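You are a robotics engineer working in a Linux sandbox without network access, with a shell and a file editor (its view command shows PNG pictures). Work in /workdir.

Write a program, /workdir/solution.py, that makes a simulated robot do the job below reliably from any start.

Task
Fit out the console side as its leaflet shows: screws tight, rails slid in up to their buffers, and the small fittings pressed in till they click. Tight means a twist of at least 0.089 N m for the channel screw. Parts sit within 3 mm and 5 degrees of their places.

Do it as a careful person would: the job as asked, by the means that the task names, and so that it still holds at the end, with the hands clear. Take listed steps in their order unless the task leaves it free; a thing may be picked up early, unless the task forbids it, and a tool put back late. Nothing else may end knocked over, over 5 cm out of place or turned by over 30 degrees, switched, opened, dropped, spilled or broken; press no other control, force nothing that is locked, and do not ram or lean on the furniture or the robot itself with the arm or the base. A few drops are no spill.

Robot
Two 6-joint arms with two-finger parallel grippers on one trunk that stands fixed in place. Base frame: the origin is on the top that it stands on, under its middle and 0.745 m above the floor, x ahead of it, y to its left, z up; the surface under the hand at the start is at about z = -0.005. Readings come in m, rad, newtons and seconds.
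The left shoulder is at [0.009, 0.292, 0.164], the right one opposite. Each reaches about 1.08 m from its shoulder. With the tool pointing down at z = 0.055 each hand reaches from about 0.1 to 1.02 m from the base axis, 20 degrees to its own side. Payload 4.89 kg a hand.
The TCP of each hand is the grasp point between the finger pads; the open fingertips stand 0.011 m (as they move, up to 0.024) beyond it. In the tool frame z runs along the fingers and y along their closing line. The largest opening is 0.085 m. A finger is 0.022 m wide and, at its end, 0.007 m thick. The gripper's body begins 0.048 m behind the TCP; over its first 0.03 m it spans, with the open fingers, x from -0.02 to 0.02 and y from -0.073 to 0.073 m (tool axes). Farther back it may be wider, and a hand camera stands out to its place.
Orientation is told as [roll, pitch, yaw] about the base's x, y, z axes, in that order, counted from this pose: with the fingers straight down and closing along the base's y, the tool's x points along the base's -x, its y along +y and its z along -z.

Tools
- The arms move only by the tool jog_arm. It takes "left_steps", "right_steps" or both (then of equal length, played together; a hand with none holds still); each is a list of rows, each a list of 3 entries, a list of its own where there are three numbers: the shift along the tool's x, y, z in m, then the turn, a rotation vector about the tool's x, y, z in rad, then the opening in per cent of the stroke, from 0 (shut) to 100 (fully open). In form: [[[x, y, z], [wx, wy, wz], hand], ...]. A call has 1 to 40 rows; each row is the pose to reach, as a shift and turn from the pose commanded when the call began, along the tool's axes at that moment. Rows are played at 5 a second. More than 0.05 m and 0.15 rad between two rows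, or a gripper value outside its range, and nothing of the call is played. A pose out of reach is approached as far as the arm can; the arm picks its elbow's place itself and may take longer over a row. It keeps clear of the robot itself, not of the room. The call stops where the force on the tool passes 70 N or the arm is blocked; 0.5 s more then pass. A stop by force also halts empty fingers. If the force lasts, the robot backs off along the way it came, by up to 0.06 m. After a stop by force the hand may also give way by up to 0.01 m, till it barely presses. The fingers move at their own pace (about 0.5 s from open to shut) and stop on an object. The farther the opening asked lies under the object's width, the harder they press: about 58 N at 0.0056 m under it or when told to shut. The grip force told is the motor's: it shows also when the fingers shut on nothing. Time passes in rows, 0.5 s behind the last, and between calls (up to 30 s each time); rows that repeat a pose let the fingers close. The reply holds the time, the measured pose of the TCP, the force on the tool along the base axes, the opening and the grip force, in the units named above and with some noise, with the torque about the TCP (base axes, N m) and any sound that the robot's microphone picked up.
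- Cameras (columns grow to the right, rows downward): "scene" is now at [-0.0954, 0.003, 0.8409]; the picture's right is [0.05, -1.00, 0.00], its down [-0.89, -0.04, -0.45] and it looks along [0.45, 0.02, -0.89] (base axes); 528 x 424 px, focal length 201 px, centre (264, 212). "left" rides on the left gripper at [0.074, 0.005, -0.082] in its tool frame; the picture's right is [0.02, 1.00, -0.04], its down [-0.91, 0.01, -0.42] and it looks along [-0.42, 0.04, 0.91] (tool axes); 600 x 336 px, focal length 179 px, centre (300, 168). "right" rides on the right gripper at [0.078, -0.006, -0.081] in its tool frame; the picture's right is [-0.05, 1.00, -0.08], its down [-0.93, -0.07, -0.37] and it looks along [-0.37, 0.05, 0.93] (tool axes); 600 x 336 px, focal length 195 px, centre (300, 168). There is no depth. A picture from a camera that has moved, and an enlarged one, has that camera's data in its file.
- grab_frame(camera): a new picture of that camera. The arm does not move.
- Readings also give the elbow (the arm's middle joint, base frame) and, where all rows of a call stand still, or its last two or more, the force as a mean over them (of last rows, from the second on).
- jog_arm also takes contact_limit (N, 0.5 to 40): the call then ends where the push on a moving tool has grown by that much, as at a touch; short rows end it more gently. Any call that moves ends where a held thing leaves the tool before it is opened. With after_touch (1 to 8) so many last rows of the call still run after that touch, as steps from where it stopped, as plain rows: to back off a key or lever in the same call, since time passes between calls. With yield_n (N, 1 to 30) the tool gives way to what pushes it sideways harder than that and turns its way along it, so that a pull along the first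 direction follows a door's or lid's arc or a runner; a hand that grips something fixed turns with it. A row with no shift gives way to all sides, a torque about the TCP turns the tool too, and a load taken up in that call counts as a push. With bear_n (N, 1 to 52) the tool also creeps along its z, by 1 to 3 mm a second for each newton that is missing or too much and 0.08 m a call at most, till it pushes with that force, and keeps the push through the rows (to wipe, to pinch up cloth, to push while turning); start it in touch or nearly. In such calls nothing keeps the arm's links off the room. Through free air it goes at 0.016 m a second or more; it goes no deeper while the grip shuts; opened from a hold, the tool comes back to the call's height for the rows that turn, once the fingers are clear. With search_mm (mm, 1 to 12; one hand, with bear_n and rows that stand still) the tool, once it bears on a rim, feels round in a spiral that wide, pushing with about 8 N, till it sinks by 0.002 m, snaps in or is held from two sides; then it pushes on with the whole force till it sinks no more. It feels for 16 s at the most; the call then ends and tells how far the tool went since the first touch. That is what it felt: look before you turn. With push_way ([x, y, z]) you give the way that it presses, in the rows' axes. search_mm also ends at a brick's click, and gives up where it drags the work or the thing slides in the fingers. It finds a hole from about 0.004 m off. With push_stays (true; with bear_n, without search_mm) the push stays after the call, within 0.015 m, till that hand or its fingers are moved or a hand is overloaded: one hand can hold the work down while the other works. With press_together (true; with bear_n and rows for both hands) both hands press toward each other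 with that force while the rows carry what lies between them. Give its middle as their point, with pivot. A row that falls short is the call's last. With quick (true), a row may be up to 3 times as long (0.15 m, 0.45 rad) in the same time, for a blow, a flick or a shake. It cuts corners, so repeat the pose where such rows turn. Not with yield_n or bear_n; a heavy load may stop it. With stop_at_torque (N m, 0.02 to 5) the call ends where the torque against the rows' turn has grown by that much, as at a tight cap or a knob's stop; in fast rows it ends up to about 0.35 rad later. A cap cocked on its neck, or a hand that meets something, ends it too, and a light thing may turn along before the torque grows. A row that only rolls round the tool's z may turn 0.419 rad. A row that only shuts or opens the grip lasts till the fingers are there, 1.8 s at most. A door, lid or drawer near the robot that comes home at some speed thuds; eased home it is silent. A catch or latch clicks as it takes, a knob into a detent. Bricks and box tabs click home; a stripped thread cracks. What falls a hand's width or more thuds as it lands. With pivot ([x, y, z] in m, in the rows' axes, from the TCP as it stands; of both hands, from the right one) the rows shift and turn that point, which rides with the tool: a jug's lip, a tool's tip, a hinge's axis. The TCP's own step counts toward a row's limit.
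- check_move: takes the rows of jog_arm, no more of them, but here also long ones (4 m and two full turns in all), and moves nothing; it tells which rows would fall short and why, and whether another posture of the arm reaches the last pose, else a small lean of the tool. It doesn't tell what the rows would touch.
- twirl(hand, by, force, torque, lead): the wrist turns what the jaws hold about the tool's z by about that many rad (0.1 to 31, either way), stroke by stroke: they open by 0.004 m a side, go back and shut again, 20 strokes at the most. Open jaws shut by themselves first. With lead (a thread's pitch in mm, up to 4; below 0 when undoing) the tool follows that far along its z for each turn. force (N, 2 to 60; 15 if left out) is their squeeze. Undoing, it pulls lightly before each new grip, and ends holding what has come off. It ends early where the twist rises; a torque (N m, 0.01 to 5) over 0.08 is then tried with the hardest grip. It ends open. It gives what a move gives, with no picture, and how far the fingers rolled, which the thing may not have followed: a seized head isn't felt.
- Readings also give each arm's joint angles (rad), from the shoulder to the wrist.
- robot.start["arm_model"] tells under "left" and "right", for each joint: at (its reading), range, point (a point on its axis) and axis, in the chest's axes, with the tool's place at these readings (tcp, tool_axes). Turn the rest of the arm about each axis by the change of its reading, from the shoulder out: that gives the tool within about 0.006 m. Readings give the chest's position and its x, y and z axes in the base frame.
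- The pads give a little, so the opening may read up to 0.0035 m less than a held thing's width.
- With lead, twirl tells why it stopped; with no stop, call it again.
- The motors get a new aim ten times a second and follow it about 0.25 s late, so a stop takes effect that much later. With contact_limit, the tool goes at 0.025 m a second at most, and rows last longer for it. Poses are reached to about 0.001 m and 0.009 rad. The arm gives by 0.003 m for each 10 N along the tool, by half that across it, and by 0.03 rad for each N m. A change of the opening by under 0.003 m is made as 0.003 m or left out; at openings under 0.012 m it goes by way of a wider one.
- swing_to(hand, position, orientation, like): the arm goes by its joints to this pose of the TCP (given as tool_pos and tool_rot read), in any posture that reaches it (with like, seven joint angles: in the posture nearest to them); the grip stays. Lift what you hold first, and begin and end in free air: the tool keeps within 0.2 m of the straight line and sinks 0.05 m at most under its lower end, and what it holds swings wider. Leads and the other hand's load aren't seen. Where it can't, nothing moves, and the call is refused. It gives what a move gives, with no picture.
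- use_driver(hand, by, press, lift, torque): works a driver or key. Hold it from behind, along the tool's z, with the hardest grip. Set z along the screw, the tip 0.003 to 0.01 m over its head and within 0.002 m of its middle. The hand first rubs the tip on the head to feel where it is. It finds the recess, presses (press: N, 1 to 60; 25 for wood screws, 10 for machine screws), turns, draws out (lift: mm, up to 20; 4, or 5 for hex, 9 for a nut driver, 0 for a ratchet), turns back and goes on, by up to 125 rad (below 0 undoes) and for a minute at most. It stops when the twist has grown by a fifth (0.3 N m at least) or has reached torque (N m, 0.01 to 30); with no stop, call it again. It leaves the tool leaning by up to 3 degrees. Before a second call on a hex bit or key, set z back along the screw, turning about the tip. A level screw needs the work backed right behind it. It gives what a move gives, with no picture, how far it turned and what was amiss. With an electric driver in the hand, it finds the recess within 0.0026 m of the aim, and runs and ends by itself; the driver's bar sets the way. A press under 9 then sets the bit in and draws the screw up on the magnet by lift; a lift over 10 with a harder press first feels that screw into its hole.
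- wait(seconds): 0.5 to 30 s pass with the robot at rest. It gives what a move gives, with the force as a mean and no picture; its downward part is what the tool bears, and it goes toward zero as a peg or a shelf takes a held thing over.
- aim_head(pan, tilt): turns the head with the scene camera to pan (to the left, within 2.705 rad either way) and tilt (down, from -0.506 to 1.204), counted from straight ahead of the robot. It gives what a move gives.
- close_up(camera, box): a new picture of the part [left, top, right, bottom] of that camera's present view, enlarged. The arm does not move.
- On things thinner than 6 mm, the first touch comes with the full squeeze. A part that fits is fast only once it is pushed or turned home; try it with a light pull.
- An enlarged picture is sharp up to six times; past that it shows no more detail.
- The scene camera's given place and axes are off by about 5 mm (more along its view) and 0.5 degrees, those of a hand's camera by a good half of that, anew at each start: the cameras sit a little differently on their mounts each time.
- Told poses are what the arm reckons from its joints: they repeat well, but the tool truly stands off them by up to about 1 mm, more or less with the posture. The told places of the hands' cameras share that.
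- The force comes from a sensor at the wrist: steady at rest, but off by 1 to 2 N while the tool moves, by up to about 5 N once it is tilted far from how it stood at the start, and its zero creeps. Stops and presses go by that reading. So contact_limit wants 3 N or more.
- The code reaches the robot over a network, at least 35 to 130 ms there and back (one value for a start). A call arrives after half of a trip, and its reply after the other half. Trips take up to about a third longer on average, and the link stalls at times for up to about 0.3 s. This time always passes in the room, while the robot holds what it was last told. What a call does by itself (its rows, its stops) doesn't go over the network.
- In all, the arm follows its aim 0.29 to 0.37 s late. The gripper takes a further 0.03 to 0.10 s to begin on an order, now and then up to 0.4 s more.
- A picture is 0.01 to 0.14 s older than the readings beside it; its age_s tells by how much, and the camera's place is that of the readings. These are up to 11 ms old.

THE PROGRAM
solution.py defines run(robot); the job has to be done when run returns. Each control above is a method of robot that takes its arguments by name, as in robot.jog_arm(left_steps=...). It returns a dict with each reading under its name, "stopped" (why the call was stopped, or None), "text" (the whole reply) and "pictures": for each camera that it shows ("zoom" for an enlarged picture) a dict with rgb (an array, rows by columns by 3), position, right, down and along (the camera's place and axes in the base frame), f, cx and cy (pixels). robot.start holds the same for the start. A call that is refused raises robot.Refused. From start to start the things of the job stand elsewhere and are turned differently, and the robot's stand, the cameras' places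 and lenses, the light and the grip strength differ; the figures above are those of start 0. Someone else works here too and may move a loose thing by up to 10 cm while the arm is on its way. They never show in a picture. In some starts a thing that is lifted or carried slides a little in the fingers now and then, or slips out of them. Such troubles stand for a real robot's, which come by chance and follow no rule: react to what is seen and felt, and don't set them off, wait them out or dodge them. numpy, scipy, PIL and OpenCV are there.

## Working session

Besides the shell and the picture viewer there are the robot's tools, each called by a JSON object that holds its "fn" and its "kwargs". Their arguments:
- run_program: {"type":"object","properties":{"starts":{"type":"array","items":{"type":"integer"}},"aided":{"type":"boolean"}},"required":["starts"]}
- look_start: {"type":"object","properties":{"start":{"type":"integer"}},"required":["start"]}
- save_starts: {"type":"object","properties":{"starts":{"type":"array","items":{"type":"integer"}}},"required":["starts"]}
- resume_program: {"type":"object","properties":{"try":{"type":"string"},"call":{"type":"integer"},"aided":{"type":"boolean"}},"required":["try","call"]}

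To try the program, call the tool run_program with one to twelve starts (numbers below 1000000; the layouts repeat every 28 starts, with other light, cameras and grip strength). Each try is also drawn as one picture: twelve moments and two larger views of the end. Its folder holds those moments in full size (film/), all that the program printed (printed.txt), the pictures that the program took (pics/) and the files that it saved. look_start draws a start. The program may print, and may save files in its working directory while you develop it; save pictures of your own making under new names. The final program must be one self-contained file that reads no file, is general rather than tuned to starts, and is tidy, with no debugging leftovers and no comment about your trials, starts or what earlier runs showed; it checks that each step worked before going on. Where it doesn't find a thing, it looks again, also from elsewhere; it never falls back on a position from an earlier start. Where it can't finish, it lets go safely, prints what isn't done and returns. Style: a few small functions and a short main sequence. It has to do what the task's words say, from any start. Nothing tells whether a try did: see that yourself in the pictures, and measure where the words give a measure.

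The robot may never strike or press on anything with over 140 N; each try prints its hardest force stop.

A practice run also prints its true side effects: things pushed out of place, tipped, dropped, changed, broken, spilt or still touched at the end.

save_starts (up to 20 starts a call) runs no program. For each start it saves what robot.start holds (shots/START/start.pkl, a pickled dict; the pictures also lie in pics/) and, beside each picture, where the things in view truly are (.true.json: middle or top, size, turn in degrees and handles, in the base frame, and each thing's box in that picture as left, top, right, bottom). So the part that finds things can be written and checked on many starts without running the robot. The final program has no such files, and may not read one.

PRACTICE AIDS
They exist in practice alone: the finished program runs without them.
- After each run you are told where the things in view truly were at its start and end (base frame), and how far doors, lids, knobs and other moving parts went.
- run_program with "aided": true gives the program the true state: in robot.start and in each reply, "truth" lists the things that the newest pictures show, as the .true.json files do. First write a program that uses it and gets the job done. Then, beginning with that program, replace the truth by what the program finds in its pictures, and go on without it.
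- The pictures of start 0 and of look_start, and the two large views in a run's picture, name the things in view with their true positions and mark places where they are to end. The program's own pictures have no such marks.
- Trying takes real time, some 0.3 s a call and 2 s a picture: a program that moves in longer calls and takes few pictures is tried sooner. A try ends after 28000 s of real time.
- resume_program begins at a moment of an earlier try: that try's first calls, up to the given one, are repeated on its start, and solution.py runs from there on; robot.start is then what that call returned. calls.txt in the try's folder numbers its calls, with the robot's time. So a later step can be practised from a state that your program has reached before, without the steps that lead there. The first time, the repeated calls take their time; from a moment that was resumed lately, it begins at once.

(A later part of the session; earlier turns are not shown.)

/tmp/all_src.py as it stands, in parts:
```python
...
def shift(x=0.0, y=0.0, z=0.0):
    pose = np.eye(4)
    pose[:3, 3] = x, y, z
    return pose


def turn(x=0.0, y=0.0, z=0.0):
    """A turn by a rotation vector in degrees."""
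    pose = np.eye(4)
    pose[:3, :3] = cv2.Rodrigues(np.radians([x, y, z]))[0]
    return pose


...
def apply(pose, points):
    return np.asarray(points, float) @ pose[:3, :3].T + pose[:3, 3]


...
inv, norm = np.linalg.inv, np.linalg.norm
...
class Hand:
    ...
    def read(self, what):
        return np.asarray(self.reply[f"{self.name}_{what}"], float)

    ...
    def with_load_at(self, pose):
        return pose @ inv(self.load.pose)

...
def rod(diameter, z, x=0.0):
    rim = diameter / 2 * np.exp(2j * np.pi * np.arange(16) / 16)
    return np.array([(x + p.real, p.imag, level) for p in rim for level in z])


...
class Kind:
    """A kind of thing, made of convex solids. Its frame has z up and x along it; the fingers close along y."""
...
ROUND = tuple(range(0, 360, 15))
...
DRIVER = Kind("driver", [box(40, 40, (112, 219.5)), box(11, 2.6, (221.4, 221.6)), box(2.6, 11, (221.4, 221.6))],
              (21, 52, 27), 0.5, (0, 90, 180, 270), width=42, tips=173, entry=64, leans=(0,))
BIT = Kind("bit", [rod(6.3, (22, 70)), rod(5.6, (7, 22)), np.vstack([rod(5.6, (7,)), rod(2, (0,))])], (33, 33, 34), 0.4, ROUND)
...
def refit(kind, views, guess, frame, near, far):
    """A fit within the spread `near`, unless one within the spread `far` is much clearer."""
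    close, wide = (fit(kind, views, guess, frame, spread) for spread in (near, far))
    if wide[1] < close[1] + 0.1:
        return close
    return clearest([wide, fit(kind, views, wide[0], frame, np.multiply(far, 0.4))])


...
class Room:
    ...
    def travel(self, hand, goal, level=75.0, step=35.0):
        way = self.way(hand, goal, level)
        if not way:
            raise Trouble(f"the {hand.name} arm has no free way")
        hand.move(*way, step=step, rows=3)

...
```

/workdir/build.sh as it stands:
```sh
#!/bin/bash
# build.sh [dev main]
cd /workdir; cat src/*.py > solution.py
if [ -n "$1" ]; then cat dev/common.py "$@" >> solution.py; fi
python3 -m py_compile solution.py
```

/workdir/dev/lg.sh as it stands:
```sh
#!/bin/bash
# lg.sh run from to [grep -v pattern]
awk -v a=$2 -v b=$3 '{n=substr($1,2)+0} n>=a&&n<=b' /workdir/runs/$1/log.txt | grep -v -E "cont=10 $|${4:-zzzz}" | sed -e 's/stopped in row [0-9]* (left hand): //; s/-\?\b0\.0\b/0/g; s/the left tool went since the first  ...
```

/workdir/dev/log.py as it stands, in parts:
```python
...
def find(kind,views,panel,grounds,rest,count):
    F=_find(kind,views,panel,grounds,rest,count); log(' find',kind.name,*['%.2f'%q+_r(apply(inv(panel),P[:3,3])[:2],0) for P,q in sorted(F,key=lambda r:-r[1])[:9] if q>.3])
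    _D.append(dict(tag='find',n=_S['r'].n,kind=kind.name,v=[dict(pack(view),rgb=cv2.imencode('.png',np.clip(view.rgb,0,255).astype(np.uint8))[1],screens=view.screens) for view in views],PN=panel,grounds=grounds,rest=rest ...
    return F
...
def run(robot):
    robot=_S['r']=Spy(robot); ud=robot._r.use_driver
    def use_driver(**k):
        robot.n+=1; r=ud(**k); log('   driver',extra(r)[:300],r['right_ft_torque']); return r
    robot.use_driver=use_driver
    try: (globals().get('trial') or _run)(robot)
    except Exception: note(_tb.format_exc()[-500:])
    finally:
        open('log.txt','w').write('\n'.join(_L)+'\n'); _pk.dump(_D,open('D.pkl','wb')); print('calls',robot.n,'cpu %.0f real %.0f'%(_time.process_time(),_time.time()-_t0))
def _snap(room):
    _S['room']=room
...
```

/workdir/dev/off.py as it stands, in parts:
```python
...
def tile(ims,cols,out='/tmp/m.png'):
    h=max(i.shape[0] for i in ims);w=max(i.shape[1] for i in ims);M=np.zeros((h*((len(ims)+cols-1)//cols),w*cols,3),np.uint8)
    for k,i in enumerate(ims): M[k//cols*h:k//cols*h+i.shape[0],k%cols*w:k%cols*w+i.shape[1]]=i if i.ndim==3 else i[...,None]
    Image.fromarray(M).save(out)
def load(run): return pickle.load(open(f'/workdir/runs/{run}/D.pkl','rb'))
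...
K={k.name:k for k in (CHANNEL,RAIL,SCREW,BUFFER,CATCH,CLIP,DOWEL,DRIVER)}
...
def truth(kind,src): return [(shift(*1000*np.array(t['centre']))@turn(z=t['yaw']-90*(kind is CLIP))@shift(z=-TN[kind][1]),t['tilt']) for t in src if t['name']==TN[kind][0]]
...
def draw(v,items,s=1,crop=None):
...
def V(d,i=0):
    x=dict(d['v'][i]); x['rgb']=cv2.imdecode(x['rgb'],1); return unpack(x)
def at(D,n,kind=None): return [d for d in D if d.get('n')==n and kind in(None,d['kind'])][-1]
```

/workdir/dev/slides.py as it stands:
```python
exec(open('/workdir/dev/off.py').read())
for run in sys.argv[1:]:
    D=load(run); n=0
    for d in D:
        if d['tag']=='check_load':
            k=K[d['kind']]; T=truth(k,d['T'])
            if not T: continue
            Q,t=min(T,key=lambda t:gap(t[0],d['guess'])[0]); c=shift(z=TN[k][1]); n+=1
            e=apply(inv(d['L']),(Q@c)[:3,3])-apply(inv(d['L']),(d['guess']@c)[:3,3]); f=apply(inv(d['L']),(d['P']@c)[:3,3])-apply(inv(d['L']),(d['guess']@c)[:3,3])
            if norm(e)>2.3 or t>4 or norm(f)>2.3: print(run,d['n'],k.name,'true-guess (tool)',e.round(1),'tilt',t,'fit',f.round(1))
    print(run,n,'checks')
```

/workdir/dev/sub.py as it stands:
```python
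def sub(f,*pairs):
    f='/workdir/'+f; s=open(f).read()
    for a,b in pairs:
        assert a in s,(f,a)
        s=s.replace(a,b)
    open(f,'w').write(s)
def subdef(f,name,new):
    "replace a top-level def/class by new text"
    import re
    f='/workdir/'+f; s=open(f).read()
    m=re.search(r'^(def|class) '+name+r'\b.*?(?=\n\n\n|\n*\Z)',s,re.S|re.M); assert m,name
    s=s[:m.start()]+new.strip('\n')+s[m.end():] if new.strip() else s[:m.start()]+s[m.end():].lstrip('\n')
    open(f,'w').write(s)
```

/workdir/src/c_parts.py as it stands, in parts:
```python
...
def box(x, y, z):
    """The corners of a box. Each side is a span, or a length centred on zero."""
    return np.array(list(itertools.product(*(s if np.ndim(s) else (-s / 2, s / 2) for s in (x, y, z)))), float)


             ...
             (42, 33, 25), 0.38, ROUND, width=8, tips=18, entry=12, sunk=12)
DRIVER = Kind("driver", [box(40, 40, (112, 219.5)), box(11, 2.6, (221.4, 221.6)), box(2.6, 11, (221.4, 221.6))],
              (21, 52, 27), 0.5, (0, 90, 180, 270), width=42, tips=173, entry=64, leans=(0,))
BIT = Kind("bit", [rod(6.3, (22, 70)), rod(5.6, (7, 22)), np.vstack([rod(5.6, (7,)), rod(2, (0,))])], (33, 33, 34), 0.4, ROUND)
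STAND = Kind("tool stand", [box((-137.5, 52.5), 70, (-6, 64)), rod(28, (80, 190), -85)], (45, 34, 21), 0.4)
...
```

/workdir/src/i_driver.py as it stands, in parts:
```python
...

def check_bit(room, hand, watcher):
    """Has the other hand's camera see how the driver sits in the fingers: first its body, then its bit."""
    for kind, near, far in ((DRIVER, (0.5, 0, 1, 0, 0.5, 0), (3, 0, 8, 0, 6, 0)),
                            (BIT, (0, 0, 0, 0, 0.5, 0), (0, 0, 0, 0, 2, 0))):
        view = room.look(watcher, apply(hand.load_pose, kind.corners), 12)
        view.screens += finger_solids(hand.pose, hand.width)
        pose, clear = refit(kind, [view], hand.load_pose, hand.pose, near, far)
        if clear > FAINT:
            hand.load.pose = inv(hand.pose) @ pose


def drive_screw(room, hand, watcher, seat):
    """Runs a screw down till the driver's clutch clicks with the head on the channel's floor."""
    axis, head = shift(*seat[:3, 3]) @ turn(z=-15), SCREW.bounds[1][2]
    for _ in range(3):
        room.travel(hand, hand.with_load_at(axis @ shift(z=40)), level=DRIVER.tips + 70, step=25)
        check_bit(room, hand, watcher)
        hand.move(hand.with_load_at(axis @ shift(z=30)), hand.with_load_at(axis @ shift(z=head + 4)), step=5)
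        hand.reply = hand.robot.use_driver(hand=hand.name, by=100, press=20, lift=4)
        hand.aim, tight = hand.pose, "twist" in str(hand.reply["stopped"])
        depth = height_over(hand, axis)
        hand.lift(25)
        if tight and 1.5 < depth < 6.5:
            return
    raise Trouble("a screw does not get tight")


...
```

```bash
cd /workdir; ls runs | tail -3; grep -n "PART" runs/041_start9/log.txt | cut -d: -f2 | tr '\n' ' '; echo; W=200 dev/lg.sh 041_start9 120 260 'find|height'; python3 dev/slides.py 041_start9
```

```text
039_start5
040_start5
041_start9
#69 PART channel #93 PART channel #130 PART screw #151 PART screw #172 PART screw #193 PART screw #214 PART driver #279 PART buffer #310 PART buffer #342 PART rail #370 PART rail #397 PART catch #430 PART catch #453 PART clip #476 PART clip #508 PART dowel #540 PART dowel #574 PART dowel #606 PART dowel #639 PART dowel #684 PART dowel 
#121 check_load channel 0.83 [0 0.1 0.2 0 0.2 0] true[0.6 -0.2 2.2 -0.5]t1
#123 jog l [-21.8 45.0 1.9] F [2 -1 -2] w44.7 cont=5 
#130 inspect channel 1.02 [0.4 0.3 -0.6 0 0 -0.1] true[0.5 -0.5 0.7 -0.2]t0
#130 PART screw
#132 PLAN screw at [239 -72 -32 0 0 15] hold [0 0 34 0 0 0] seat [-91 -45 0]
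#135 spot screw 1.40 [0.1 -0.1 0 0 0 0] true[0.7 0 0.8]t0
#137 spot screw 1.76 [0.1 -0.2 0 0 0 0] true[0.6 0.2 0.8]t0
#145 check_load screw 1.02 [0 0.1 0 0 0 0] true[0.4 0.2 0.1]t1
#147 jog l [-91.3 -45.3 -0.3] F [1 -0 1] w8.8 cont=5 touch
#148 jog l [-91.4 -45.2 -0.8] F [-0 -0 0] w8.8 bear=10 sear=3 went: [-0.0003, 0.0003, -0.0004] | it sank and bears again, or is held from two sides
#151 inspect screw 0.61 [0 -0.1 -1.3 0 0 0] true[-0.1 0 1.1]t0
#151 PART screw
#153 PLAN screw at [290 -72 -32 0 0 15] hold [0 0 34 0 0 0] seat [24 -45 0]
#156 spot screw 1.44 [-1.0 0 0 0 0 0] true[1.2 0.1 0.8]t0
#158 spot screw 1.75 [0.1 0 0 0 0 0] true[1.1 0.1 0.8]t0
#166 check_load screw 0.99 [0 -0.1 0.5 0 0 0] true[0.9 -0.4 0.3]t1
#168 jog l [23.9 -45.0 -1.0] F [-0 -0 1] w8.8 cont=5 touch
#169 jog l [23.8 -45.1 -1.4] F [1 -0 0] w8.8 bear=10 sear=3 went: [-0.0003, 0.0004, -0.0003] | it sank and bears again, or is held from two sides
#172 inspect screw 0.60 [0 -0.1 -1.2 0 0 0] true[-0.3 -0.5 1.0]t0
#172 PART screw
#174 PLAN screw at [340 -72 -32 0 0 15] hold [0 0 34 0 0 0] seat [-91 45 0]
#177 spot screw 1.43 [-0.6 0 0 0 0 0] true[0.4 -0.1 0.8]t0
#179 spot screw 1.80 [-0.1 0 0 0 0 0] true[0.4 0 0.8]t0
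#187 check_load screw 0.98 [0 0 0.3 0 0 0] true[0.9 -0.1 0]t0
#189 jog l [-91.5 44.7 -0.6] F [-0 0 0] w8.8 cont=5 touch
#190 jog l [-91.4 44.8 -1.2] F [0 -1 1] w8.8 bear=10 sear=3 went: [-0.0005, 0, -0.0005] | it sank and bears again, or is held from two sides
#193 inspect screw 0.60 [0 -0.1 -0.4 0 0 0] true[0.4 -0.3 0.2]t0
#193 PART screw
#195 PLAN screw at [390 -72 -32 0 0 15] hold [0 0 34 0 0 0] seat [24 45 0]
#198 spot screw 1.48 [-0.8 0.3 0 0 0 0] true[0.9 -0.4 0.8]t0
#200 spot screw 1.78 [0 0.1 0 0 0 0] true[0.9 -0.5 0.8]t0
#208 check_load screw 0.98 [0 -0.3 0.6 0 0 0] true[1.2 -0.3 0.4]t3
#210 jog l [23.8 44.8 -0.8] F [0 0 1] w8.8 cont=5 touch
#211 jog l [23.3 44.8 -1.4] F [0 -1 0] w8.8 bear=10 sear=3 went: [-0.0002, 0.0007, -0.0003] | it sank and bears again, or is held from two sides
#214 inspect screw 0.62 [0 -0.1 -1.3 0 0 0] true[0.1 0.1 1.1]t0
#214 PART driver
#219 PLAN driver at [304 219 -36 0 0 118] hold [0 0 195 0 0 0] seat [0 0 90]
#222 spot driver 0.96 [-2.8 -1.7 0 0 0 -0.6] true[1.4 -0.5 0.4 -89.6]t0
#224 spot driver 0.86 [0.1 -0.1 0 0 0 1.3] true[1.3 -0.5 0.4 -90.9]t0
#232 check_bit driver 0.64 [-5.0 0 0.2 0 1.1 0] true[3.9 0.2 -0.2 -91.0]t0
#233 check_bit bit 0.31 [8.7 0 0.1 0 -2.6 0] 
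#235 driver turned: 0 | stopped: the bit has found no recess [-0.06, -0.01, 0]
#239 check_bit driver 0.75 [-1.5 0 0 0 0.4 0] true[4.0 0.3 -0.5 -90.0]t1
#240 check_bit bit 0.38 [10.3 0 0.2 0 -3.0 0] 
#242 driver turned: 0 | stopped: the bit has found no recess [0.03, 0.01, 0]
#246 check_bit driver 0.72 [-0.3 0 -0.1 0 0.1 0] true[4.8 -0.4 -0.2 -90.0]t2
#247 check_bit bit 0.40 [10.7 0 0.2 0 -3.1 0] 
#249 driver heard: click | turned: 0 | stopped: the twist has grown [0.01, 0.04, 0.08]
#253 check_bit driver 0.96 [-3.7 0 0.7 0 1.2 0] true[2.5 -0.1 -1.0 -90.2]t2
#254 check_bit bit 0.72 [2.9 0 0 0 -0.9 0] 
#256 driver heard: click | turned: 0 | stopped: the twist has grown [-0.03, 0.06, 0.11]
#260 check_bit driver 1.30 [-0.6 0 -0.4 0 0.5 0] true[0.8 0.3 -0.4 -89.9]t1
041_start9 84 channel true-guess (tool) [-0.5  0.2 -2.5] tilt 2 fit [-0.   0.4 -0.3]
041_start9 121 channel true-guess (tool) [ 0.2 -0.1 -2.4] tilt 1 fit [ 0.1  0.1 -0.2]
041_start9 20 checks
```

```bash
cd /workdir && W=200 dev/lg.sh 041_start9 261 280 'find'; cat > /tmp/a.py <<'EOF'
exec(open('/workdir/dev/off.py').read())
D=load('041_start9')
ims=[draw(V(at(D,n)),[(K[at(D,n)['kind']],at(D,n)['P'])]) for n in (232,233,260,261)]
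tile(ims,2)
EOF
python3 /tmp/a.py
```

```text
#261 check_bit bit 0.71 [0.5 0 0 0 -0.1 0] 
#263 driver heard: click | turned: 0 | stopped: the twist has grown [-0.01, 0.02, 0.13]
#263 height 4.2
#267 check_bit driver 0.96 [4.1 0 0.1 0 -0.3 0] true[-2.2 0.1 -0.5 -90.0]t0
#268 check_bit bit 0.47 [-4.2 0 0 0 1.2 0] 
#270 driver heard: click | turned: 0 | stopped: the twist has grown [0.03, -0.02, 0.12]
#270 height 4.0
#274 jog r [305.4 219.2 18.3] F [1 1 -2] w42.0 cont=6 stopped in row 10 (right hand): touch
#274 height 54.3
#274 height 54.3
#274 height 54.3
#279 PART buffer
```

View /tmp/m.png

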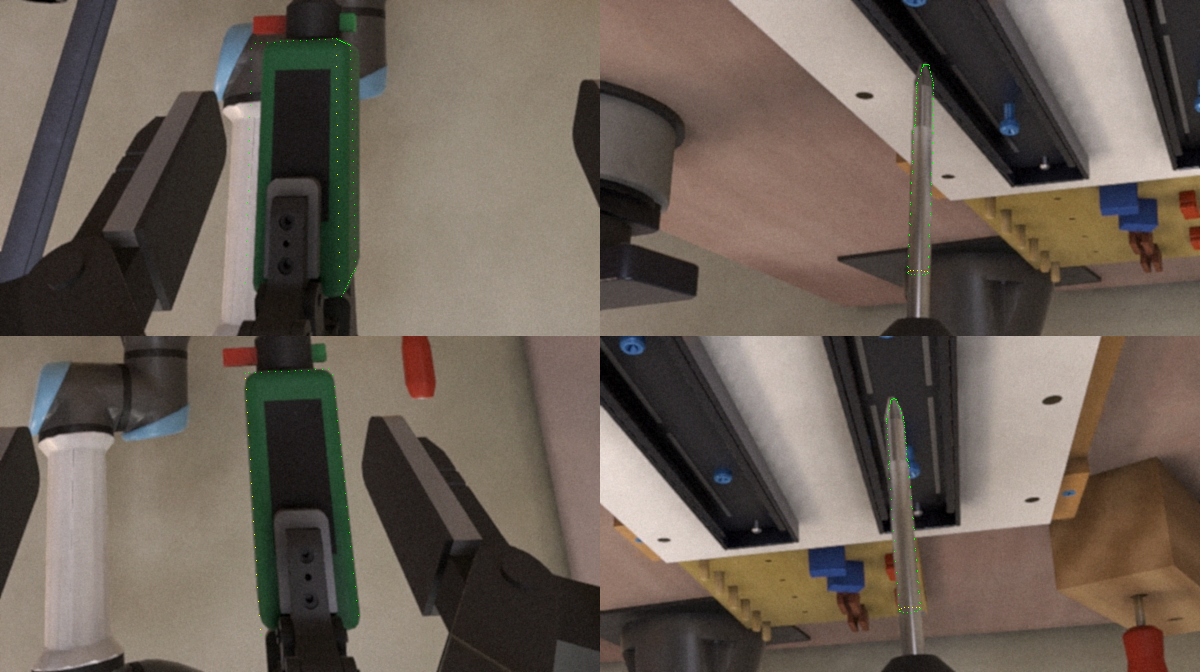

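```bash
cd /workdir && cat > /tmp/a.py <<'EOF'
exec(open('/workdir/dev/off.py').read())
def rounded(w,r,z): return np.vstack([rod(2*r,z)+(x,y,0) for x in(r-w/2,w/2-r) for y in(r-w/2,w/2-r)])
def hull(p): return p[ConvexHull(p).vertices]
def drv(w,r): return Kind("driver",[hull(rounded(w,r,(112,219.5)))]+DRIVER.solids[1:],DRIVER.tint,.5,DRIVER.turns)
runs=['041_start9','034_start5']+['029_start%d'%k for k in(0,2,3,6,10)]
KS=[DRIVER,drv(41,6),drv(41,10),drv(42,8),drv(42,12)]
BS=[Kind('bit',BIT.solids,t,.4,ROUND) for t in((33,33,34),(35,33,32),(36,33,31))]
for r in runs:
    D=load(r); last=None
    for d in D:
        t=[(np.round(1000*np.array(x['centre'][:2])).tolist(),x['yaw']) for x in d.get('T',[]) if x['name'] in('tool block','cross screwdriver')]
        if len(t)==2 and t!=last: print(' ',d['n'],d['tag'],t); last=t
    for tag in('spot','check_bit'):
        ds=[d for d in D if d['tag']==tag and d['kind']=='driver'][:3]
        if ds: print(r,tag,[np.mean([refit(k,[V(d)],d['guess'],d['frame'],*d['spread'])[1] for d in ds]).round(2) for k in KS])
    ds=[d for d in D if d['tag']=='check_bit' and d['kind']=='bit'][:4]
    if ds: print(r,'bit',[np.min([refit(k,[V(d)],d['P'],d['frame'],(0,0,0,0,.5,0),(0,0,0,0,2,0))[1] for d in ds]).round(2) for k in BS])
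EOF
python3 /tmp/a.py 2>&1 | sed 's/np.float64//g' | cut -c1-150
```

```text
  74 spot [([383.0, 727.0], -97.0), ([387.0, 768.0], -97.0)]
  84 check_load [([472.0, -230.0], -69.0), ([486.0, -268.0], -69.0)]
  179 spot [([486.0, -268.0], -69.0), ([472.0, -230.0], -69.0)]
  187 check_load [([472.0, -230.0], -69.0), ([486.0, -268.0], -69.0)]
  284 spot [([469.0, -229.0], -85.0), ([486.0, -268.0], -70.0)]
  347 spot [([383.0, 727.0], -97.0), ([387.0, 768.0], -97.0)]
  403 spot [([469.0, -229.0], -85.0), ([486.0, -268.0], -70.0)]
  437 spot [([486.0, -268.0], -70.0), ([469.0, -229.0], -85.0)]
  445 check_load [([469.0, -229.0], -85.0), ([486.0, -268.0], -70.0)]
  483 spot [([486.0, -268.0], -70.0), ([469.0, -229.0], -85.0)]
  491 check_load [([469.0, -229.0], -85.0), ([486.0, -268.0], -70.0)]
  695 spot [([486.0, -268.0], -70.0), ([469.0, -229.0], -85.0)]
  703 check_load [([469.0, -229.0], -85.0), ([486.0, -268.0], -70.0)]
041_start9 spot [(0.91), (0.71), (0.79), (0.6), (0.67)]
041_start9 check_bit [(0.71), (0.88), (0.9), (0.87), (0.9)]
041_start9 bit [(0.32), (0.32), (0.33)]
  75 spot [([404.0, 708.0], -98.0), ([410.0, 749.0], -98.0)]
  82 check_load [([448.0, -322.0], -109.0), ([435.0, -361.0], -109.0)]
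  133 spot [([435.0, -361.0], -109.0), ([448.0, -322.0], -109.0)]
  150 spot [([448.0, -322.0], -109.0), ([435.0, -361.0], -109.0)]
  152 spot [([435.0, -361.0], -109.0), ([448.0, -322.0], -109.0)]
  159 check_load [([448.0, -322.0], -109.0), ([435.0, -361.0], -109.0)]
  169 spot [([435.0, -361.0], -109.0), ([448.0, -322.0], -109.0)]
  199 check_load [([448.0, -322.0], -109.0), ([435.0, -361.0], -109.0)]
  256 spot [([448.0, -322.0], -109.0), ([434.0, -361.0], -109.0)]
  288 spot [([434.0, -361.0], -109.0), ([448.0, -322.0], -109.0)]
  295 check_load [([448.0, -322.0], -109.0), ([434.0, -361.0], -109.0)]
  316 spot [([404.0, 708.0], -98.0), ([410.0, 749.0], -98.0)]
  367 spot [([448.0, -322.0], -109.0), ([434.0, -361.0], -109.0)]
  369 spot [([434.0, -361.0], -109.0), ([448.0, -322.0], -109.0)]
  396 check_load [([448.0, -322.0], -109.0), ([434.0, -361.0], -109.0)]
  410 spot [([434.0, -361.0], -109.0), ([448.0, -322.0], -109.0)]
  417 check_load [([448.0, -322.0], -109.0), ([434.0, -361.0], -109.0)]
  438 spot [([434.0, -361.0], -109.0), ([448.0, -322.0], -109.0)]
  447 check_load [([448.0, -322.0], -109.0), ([434.0, -361.0], -109.0)]
  490 spot [([434.0, -361.0], -109.0), ([448.0, -322.0], -109.0)]
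  497 check_load [([448.0, -322.0], -109.0), ([434.0, -361.0], -109.0)]
  521 spot [([434.0, -361.0], -109.0), ([448.0, -322.0], -109.0)]
  528 check_load [([448.0, -322.0], -109.0), ([434.0, -361.0], -109.0)]
  551 spot [([434.0, -361.0], -109.0), ([448.0, -322.0], -109.0)]
  628 check_load [([448.0, -322.0], -109.0), ([434.0, -361.0], -109.0)]
  1067 spot [([434.0, -361.0], -109.0), ([448.0, -322.0], -109.0)]
  1074 find [([448.0, -322.0], -109.0), ([434.0, -361.0], -109.0)]
  1498 spot [([434.0, -361.0], -109.0), ([448.0, -322.0], -109.0)]
  1505 find [([448.0, -322.0], -109.0), ([434.0, -361.0], -109.0)]
  1939 spot [([434.0, -361.0], -109.0), ([448.0, -322.0], -109.0)]
  1946 find [([448.0, -322.0], -109.0), ([434.0, -361.0], -109.0)]
  2397 spot [([434.0, -361.0], -109.0), ([448.0, -322.0], -109.0)]
  2404 find [([448.0, -322.0], -109.0), ([434.0, -361.0], -109.0)]
  2820 spot [([434.0, -361.0], -109.0), ([448.0, -322.0], -109.0)]
  2827 find [([448.0, -322.0], -109.0), ([434.0, -361.0], -109.0)]
  3430 spot [([434.0, -361.0], -109.0), ([448.0, -322.0], -109.0)]
  3439 find [([448.0, -322.0], -109.0), ([434.0, -361.0], -109.0)]
  3860 spot [([434.0, -361.0], -109.0), ([448.0, -322.0], -109.0)]
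  3867 find [([448.0, -322.0], -109.0), ([434.0, -361.0], -109.0)]
  4272 spot [([434.0, -361.0], -109.0), ([448.0, -322.0], -109.0)]
  4279 find [([448.0, -322.0], -109.0), ([434.0, -361.0], -109.0)]
034_start5 spot [(0.92), (0.73), (0.82), (0.59), (0.69)]
034_start5 check_bit [(1.13), (1.15), (1.32), (1.1), (1.3)]
034_start5 bit [(0.56), (0.41), (0.4)]
  85 check_load [([500.0, -194.0], -121.0), ([479.0, -229.0], -121.0)]
  134 spot [([479.0, -229.0], -121.0), ([500.0, -194.0], -121.0)]
  143 check_load [([500.0, -194.0], -121.0), ([479.0, -229.0], -121.0)]
  152 spot [([479.0, -229.0], -121.0), ([500.0, -194.0], -121.0)]
  161 check_load [([500.0, -194.0], -121.0), ([479.0, -229.0], -121.0)]
  170 spot [([479.0, -229.0], -121.0), ([500.0, -194.0], -121.0)]
  179 check_load [([500.0, -194.0], -121.0), ([479.0, -229.0], -121.0)]
  188 spot [([479.0, -229.0], -121.0), ([500.0, -194.0], -121.0)]
  197 check_load [([500.0, -194.0], -121.0), ([479.0, -229.0], -121.0)]
  251 spot [([479.0, -229.0], -121.0), ([500.0, -194.0], -121.0)]
  260 check_load [([500.0, -194.0], -121.0), ([479.0, -229.0], -121.0)]
  271 spot [([479.0, -229.0], -121.0), ([500.0, -194.0], -121.0)]
  280 check_load [([500.0, -194.0], -121.0), ([479.0, -229.0], -121.0)]
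  358 spot [([479.0, -229.0], -121.0), ([500.0, -194.0], -121.0)]
  367 check_load [([500.0, -194.0], -121.0), ([479.0, -229.0], -121.0)]
  379 spot [([479.0, -229.0], -121.0), ([500.0, -194.0], -121.0)]
  388 check_load [([500.0, -194.0], -121.0), ([479.0, -229.0], -121.0)]
  398 spot [([479.0, -229.0], -121.0), ([500.0, -194.0], -121.0)]
  407 check_load [([500.0, -194.0], -121.0), ([479.0, -229.0], -121.0)]
  419 spot [([479.0, -229.0], -121.0), ([500.0, -194.0], -121.0)]
  428 check_load [([500.0, -194.0], -121.0), ([479.0, -229.0], -121.0)]
  454 spot [([479.0, -229.0], -121.0), ([500.0, -194.0], -121.0)]
  463 check_load [([500.0, -194.0], -121.0), ([479.0, -229.0], -121.0)]
  483 spot [([479.0, -229.0], -121.0), ([500.0, -194.0], -121.0)]
  492 check_load [([500.0, -194.0], -121.0), ([479.0, -229.0], -121.0)]
  514 spot [([479.0, -229.0], -121.0), ([500.0, -194.0], -121.0)]
  523 check_load [([500.0, -194.0], -121.0), ([479.0, -229.0], -121.0)]
  546 spot [([479.0, -229.0], -121.0), ([500.0, -194.0], -121.0)]
  561 find [([500.0, -194.0], -121.0), ([479.0, -229.0], -121.0)]
  565 spot [([479.0, -229.0], -121.0), ([500.0, -194.0], -121.0)]
  579 find [([500.0, -194.0], -121.0), ([479.0, -229.0], -121.0)]
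  583 spot [([479.0, -229.0], -121.0), ([500.0, -194.0], -121.0)]
  594 find [([500.0, -194.0], -121.0), ([479.0, -229.0], -121.0)]
  601 spot [([479.0, -229.0], -121.0), ([500.0, -194.0], -121.0)]
  615 find [([500.0, -194.0], -121.0), ([479.0, -229.0], -121.0)]
  622 spot [([479.0, -229.0], -121.0), ([500.0, -194.0], -121.0)]
  665 find [([500.0, -194.0], -121.0), ([479.0, -229.0], -121.0)]
  669 spot [([479.0, -229.0], -121.0), ([500.0, -194.0], -121.0)]
  678 find [([500.0, -194.0], -121.0), ([479.0, -229.0], -121.0)]
  685 spot [([479.0, -229.0], -121.0), ([500.0, -194.0], -121.0)]
  689 find [([500.0, -194.0], -121.0), ([479.0, -229.0], -121.0)]
  696 spot [([479.0, -229.0], -121.0), ([500.0, -194.0], -121.0)]
  705 find [([500.0, -194.0], -121.0), ([479.0, -229.0], -121.0)]
  711 find [([479.0, -229.0], -121.0), ([500.0, -194.0], -121.0)]
  724 find [([500.0, -194.0], -121.0), ([479.0, -229.0], -121.0)]
  730 find [([479.0, -229.0], -121.0), ([500.0, -194.0], -121.0)]
  741 find [([500.0, -194.0], -121.0), ([479.0, -229.0], -121.0)]
  745 spot [([479.0, -229.0], -121.0), ([500.0, -194.0], -121.0)]
  749 find [([500.0, -194.0], -121.0), ([479.0, -229.0], -121.0)]
  755 find [([479.0, -229.0], -121.0), ([500.0, -194.0], -121.0)]
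  763 find [([500.0, -194.0], -121.0), ([479.0, -229.0], -121.0)]
  769 find [([479.0, -229.0], -121.0), ([500.0, -194.0], -121.0)]
  772 find [([500.0, -194.0], -121.0), ([479.0, -229.0], -121.0)]
  776 spot [([479.0, -229.0], -121.0), ([500.0, -194.0], -121.0)]
  800 find [([500.0, -194.0], -121.0), ([479.0, -229.0], -121.0)]
  804 spot [([479.0, -229.0], -121.0), ([500.0, -194.0], -121.0)]
  813 find [([500.0, -194.0], -121.0), ([479.0, -229.0], -121.0)]
  817 spot [([479.0, -229.0], -121.0), ([500.0, -194.0], -121.0)]
  828 find [([500.0, -194.0], -121.0), ([479.0, -229.0], -121.0)]
  832 spot [([479.0, -229.0], -121.0), ([500.0, -194.0], -121.0)]
  836 find [([500.0, -194.0], -121.0), ([479.0, -229.0], -121.0)]
  843 spot [([479.0, -229.0], -121.0), ([500.0, -194.0], -121.0)]
  852 find [([500.0, -194.0], -121.0), ([479.0, -229.0], -121.0)]
  856 spot [([479.0, -229.0], -121.0), ([500.0, -194.0], -121.0)]
  860 find [([500.0, -194.0], -121.0), ([479.0, -229.0], -121.0)]
  867 spot [([479.0, -229.0], -121.0), ([500.0, -194.0], -121.0)]
  876 find [([500.0, -194.0], -121.0), ([479.0, -229.0], -121.0)]
  883 spot [([479.0, -229.0], -121.0), ([500.0, -194.0], -121.0)]
  894 find [([500.0, -194.0], -121.0), ([479.0, -229.0], -121.0)]
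  898 spot [([479.0, -229.0], -121.0), ([500.0, -194.0], -121.0)]
  902 find [([500.0, -194.0], -121.0), ([479.0, -229.0], -121.0)]
  909 spot [([479.0, -229.0], -121.0), ([500.0, -194.0], -121.0)]
  913 find [([500.0, -194.0], -121.0), ([479.0, -229.0], -121.0)]
  920 spot [([479.0, -229.0], -121.0), ([500.0, -194.0], -121.0)]
  929 find [([500.0, -194.0], -121.0), ([479.0, -229.0], -121.0)]
  935 find [([479.0, -229.0], -121.0), ([500.0, -194.0], -121.0)]
  948 find [([500.0, -194.0], -121.0), ([479.0, -229.0], -121.0)]
  954 find [([479.0, -229.0], -121.0), ([500.0, -194.0], -121.0)]
  962 find [([500.0, -194.0], -121.0), ([479.0, -229.0], -121.0)]
  968 find [([479.0, -229.0], -121.0), ([500.0, -194.0], -121.0)]
029_start0 spot [(0.93), (0.72), (0.82), (0.56), (0.7)]
029_start0 bit [(0.62), (0.51), (0.43)]
  158 spot [([418.0, -202.0], -82.0), ([423.0, -243.0], -82.0)]
029_start2 spot [(0.84), (0.66), (0.74), (0.52), (0.61)]
029_start2 bit [(0.62), (0.62), (0.56)]
  80 check_load [([563.0, -212.0], -95.0), ([559.0, -253.0], -95.0)]
  127 spot [([559.0, -253.0], -95.0), ([563.0, -212.0], -95.0)]
  134 check_load [([563.0, -212.0], -95.0), ([559.0, -253.0], -95.0)]
  245 spot [([558.0, -253.0], -96.0), ([562.0, -212.0], -96.0)]
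  252 check_load [([562.0, -212.0], -96.0), ([558.0, -253.0], -96.0)]
  274 spot [([558.0, -253.0], -96.0), ([562.0, -212.0], -96.0)]
  281 check_load [([562.0, -212.0], -96.0), ([558.0, -253.0], -96.0)]
  352 spot [([558.0, -253.0], -96.0), ([562.0, -212.0], -96.0)]
  361 check_load [([562.0, -212.0], -96.0), ([558.0, -253.0], -96.0)]
  371 spot [([558.0, -253.0], -96.0), ([562.0, -212.0], -96.0)]
  398 check_load [([562.0, -212.0], -96.0), ([558.0, -253.0], -96.0)]
  423 spot [([558.0, -253.0], -96.0), ([562.0, -212.0], -96.0)]
  432 check_load [([562.0, -212.0], -96.0), ([558.0, -253.0], -96.0)]
  460 spot [([558.0, -253.0], -96.0), ([562.0, -212.0], -96.0)]
  467 check_load [([562.0, -212.0], -96.0), ([558.0, -253.0], -96.0)]
029_start3 spot [(0.89), (0.7), (0.75), (0.53), (0.62)]
029_start3 bit [(0.52), (0.61), (0.59)]
  70 spot [([347.0, 737.0], -94.0), ([350.0, 778.0], -94.0)]
  79 check_load [([514.0, -192.0], -87.0), ([516.0, -233.0], -87.0)]
  135 spot [([516.0, -233.0], -87.0), ([514.0, -192.0], -87.0)]
  142 check_load [([514.0, -192.0], -87.0), ([516.0, -233.0], -87.0)]
029_start6 spot [(0.92), (0.71), (0.81), (0.6), (0.68)]
029_start6 bit [(0.71), (0.71), (0.66)]
  70 spot [([369.0, 739.0], -96.0), ([373.0, 780.0], -96.0)]
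  79 check_load [([493.0, -279.0], -117.0), ([474.0, -315.0], -117.0)]
  139 spot [([474.0, -315.0], -117.0), ([493.0, -279.0], -117.0)]
  166 check_load [([493.0, -279.0], -117.0), ([474.0, -315.0], -117.0)]
  175 spot [([474.0, -315.0], -117.0), ([493.0, -279.0], -117.0)]
  184 check_load [([493.0, -279.0], -117.0), ([474.0, -315.0], -117.0)]
  194 spot [([474.0, -315.0], -117.0), ([493.0, -279.0], -117.0)]
  203 check_load [([493.0, -279.0], -117.0), ([474.0, -315.0], -117.0)]
029_start10 spot [(0.91), (0.7), (0.79), (0.59), (0.67)]
029_start10 bit [(0.6), (0.54), (0.46)]
```

```bash
cd /workdir && cat > /tmp/e.py <<'EOF'
exec(open('/workdir/dev/sub.py').read())
sub('src/c_parts.py',('''DRIVER = Kind("driver", [box(40, 40, (112, 219.5)), box(11, 2.6, (221.4, 221.6)), box(2.6, 11, (221.4, 221.6))],
''','''DRIVER = Kind("driver", [np.vstack([box(x, y, (112, 219.5)) for x, y in ((40.4, 22), (38, 31), (31, 38), (22, 40.4))]),
                         box(11, 2.6, (221.4, 221.6)), box(2.6, 11, (221.4, 221.6))],
'''),('(33, 33, 34), 0.4, ROUND)','(33, 33, 34), 0.25, ROUND)'))
sub('src/i_driver.py',('''def check_bit(room, hand, watcher):
    """Has the other hand's camera see how the driver sits in the fingers: first its body, then its bit."""
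''','''def show_bit(room, hand, watcher, pose):
    """Holds the driver at a pose, where the other hand's camera sees how it sits in the fingers."""
    room.travel(hand, hand.with_load_at(pose), level=DRIVER.tips + 70, step=25)
'''),
('''        room.travel(hand, hand.with_load_at(axis @ shift(z=40)), level=DRIVER.tips + 70, step=25)
        check_bit(room, hand, watcher)
''','''        show_bit(room, hand, watcher, axis @ shift(z=40))
'''),
('''    finally:
''','''    finally:
        show_bit(room, hand, watcher, shift(*hand.panel[:3, 3] + (0, 0, 60)) @ turn(z=-15))
'''))
EOF
python3 /tmp/e.py && ./build.sh dev/log.py && cat > /tmp/a.py <<'EOF'
exec(open('/workdir/dev/off.py').read())
for r in ['041_start9','034_start5','029_start2']:
    D=load(r)
    for tag in('spot','check_bit'):
        ds=[d for d in D if d['tag']==tag and d['kind']=='driver'][:2]
        for d in ds:
            P,q=refit(DRIVER,[V(d)],d['guess'],d['frame'],*d['spread']); T=truth(DRIVER,d['T'])
            print(r,tag,round(q,2),apply(inv(P@shift(z=153)),apply(T[0][0],(0,0,153))) if T else '')
    d=[d for d in D if d['tag']=='find' and d['kind']=='driver'][0]
    print([round(q,2) for P,q in find(DRIVER,[V(d)],d['PN'],d['grounds'],d['rest'],d['count'])],[round(q,2) for P,q in d['F']])
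EOF
python3 /tmp/a.py 2>&1 | tail -20
```

```text
041_start9 check_bit 0.96 [ 3.6   0.29 -0.62]
[1.05, 1.05] [0.96, 0.93]
034_start5 spot 0.95 [1.8  0.51 0.4 ]
034_start5 spot 0.87 [2.1  0.44 0.4 ]
034_start5 check_bit 1.11 [ 2.71  0.35 -0.93]
034_start5 check_bit 1.33 [ 2.17  0.89 -1.15]
[1.06, 1.06] [1.03, 1.02]
029_start2 spot 0.86 [ 1.73 -0.21  0.24]
029_start2 spot 0.74 [ 1.93 -0.15  0.24]
Traceback (most recent call last):
  File "/tmp/a.py", line 10, in <module>
    print([round(q,2) for P,q in find(DRIVER,[V(d)],d['PN'],d['grounds'],d['rest'],d['count'])],[round(q,2) for P,q in d['F']])
                                 ~~~~^^^^^^^^^^^^^^^^^^^^^^^^^^^^^^^^^^^^^^^^^^^^^^^^^^^^^^^^^
  File "/tmp/all_src.py", line 652, in find
    for place, score in likely_places(kind, views, panel @ shift(z=low[2]), ground, size, count):
                        ~~~~~~~~~~~~~^^^^^^^^^^^^^^^^^^^^^^^^^^^^^^^^^^^^^^^^^^^^^^^^^^^^^^^^^^^
  File "/tmp/all_src.py", line 620, in likely_places
    cell, level = min(size[:2]) / 8, panel[2, 3] + ground[1][2]
                                                   ~~~~~~^^^
IndexError: list index out of range
```

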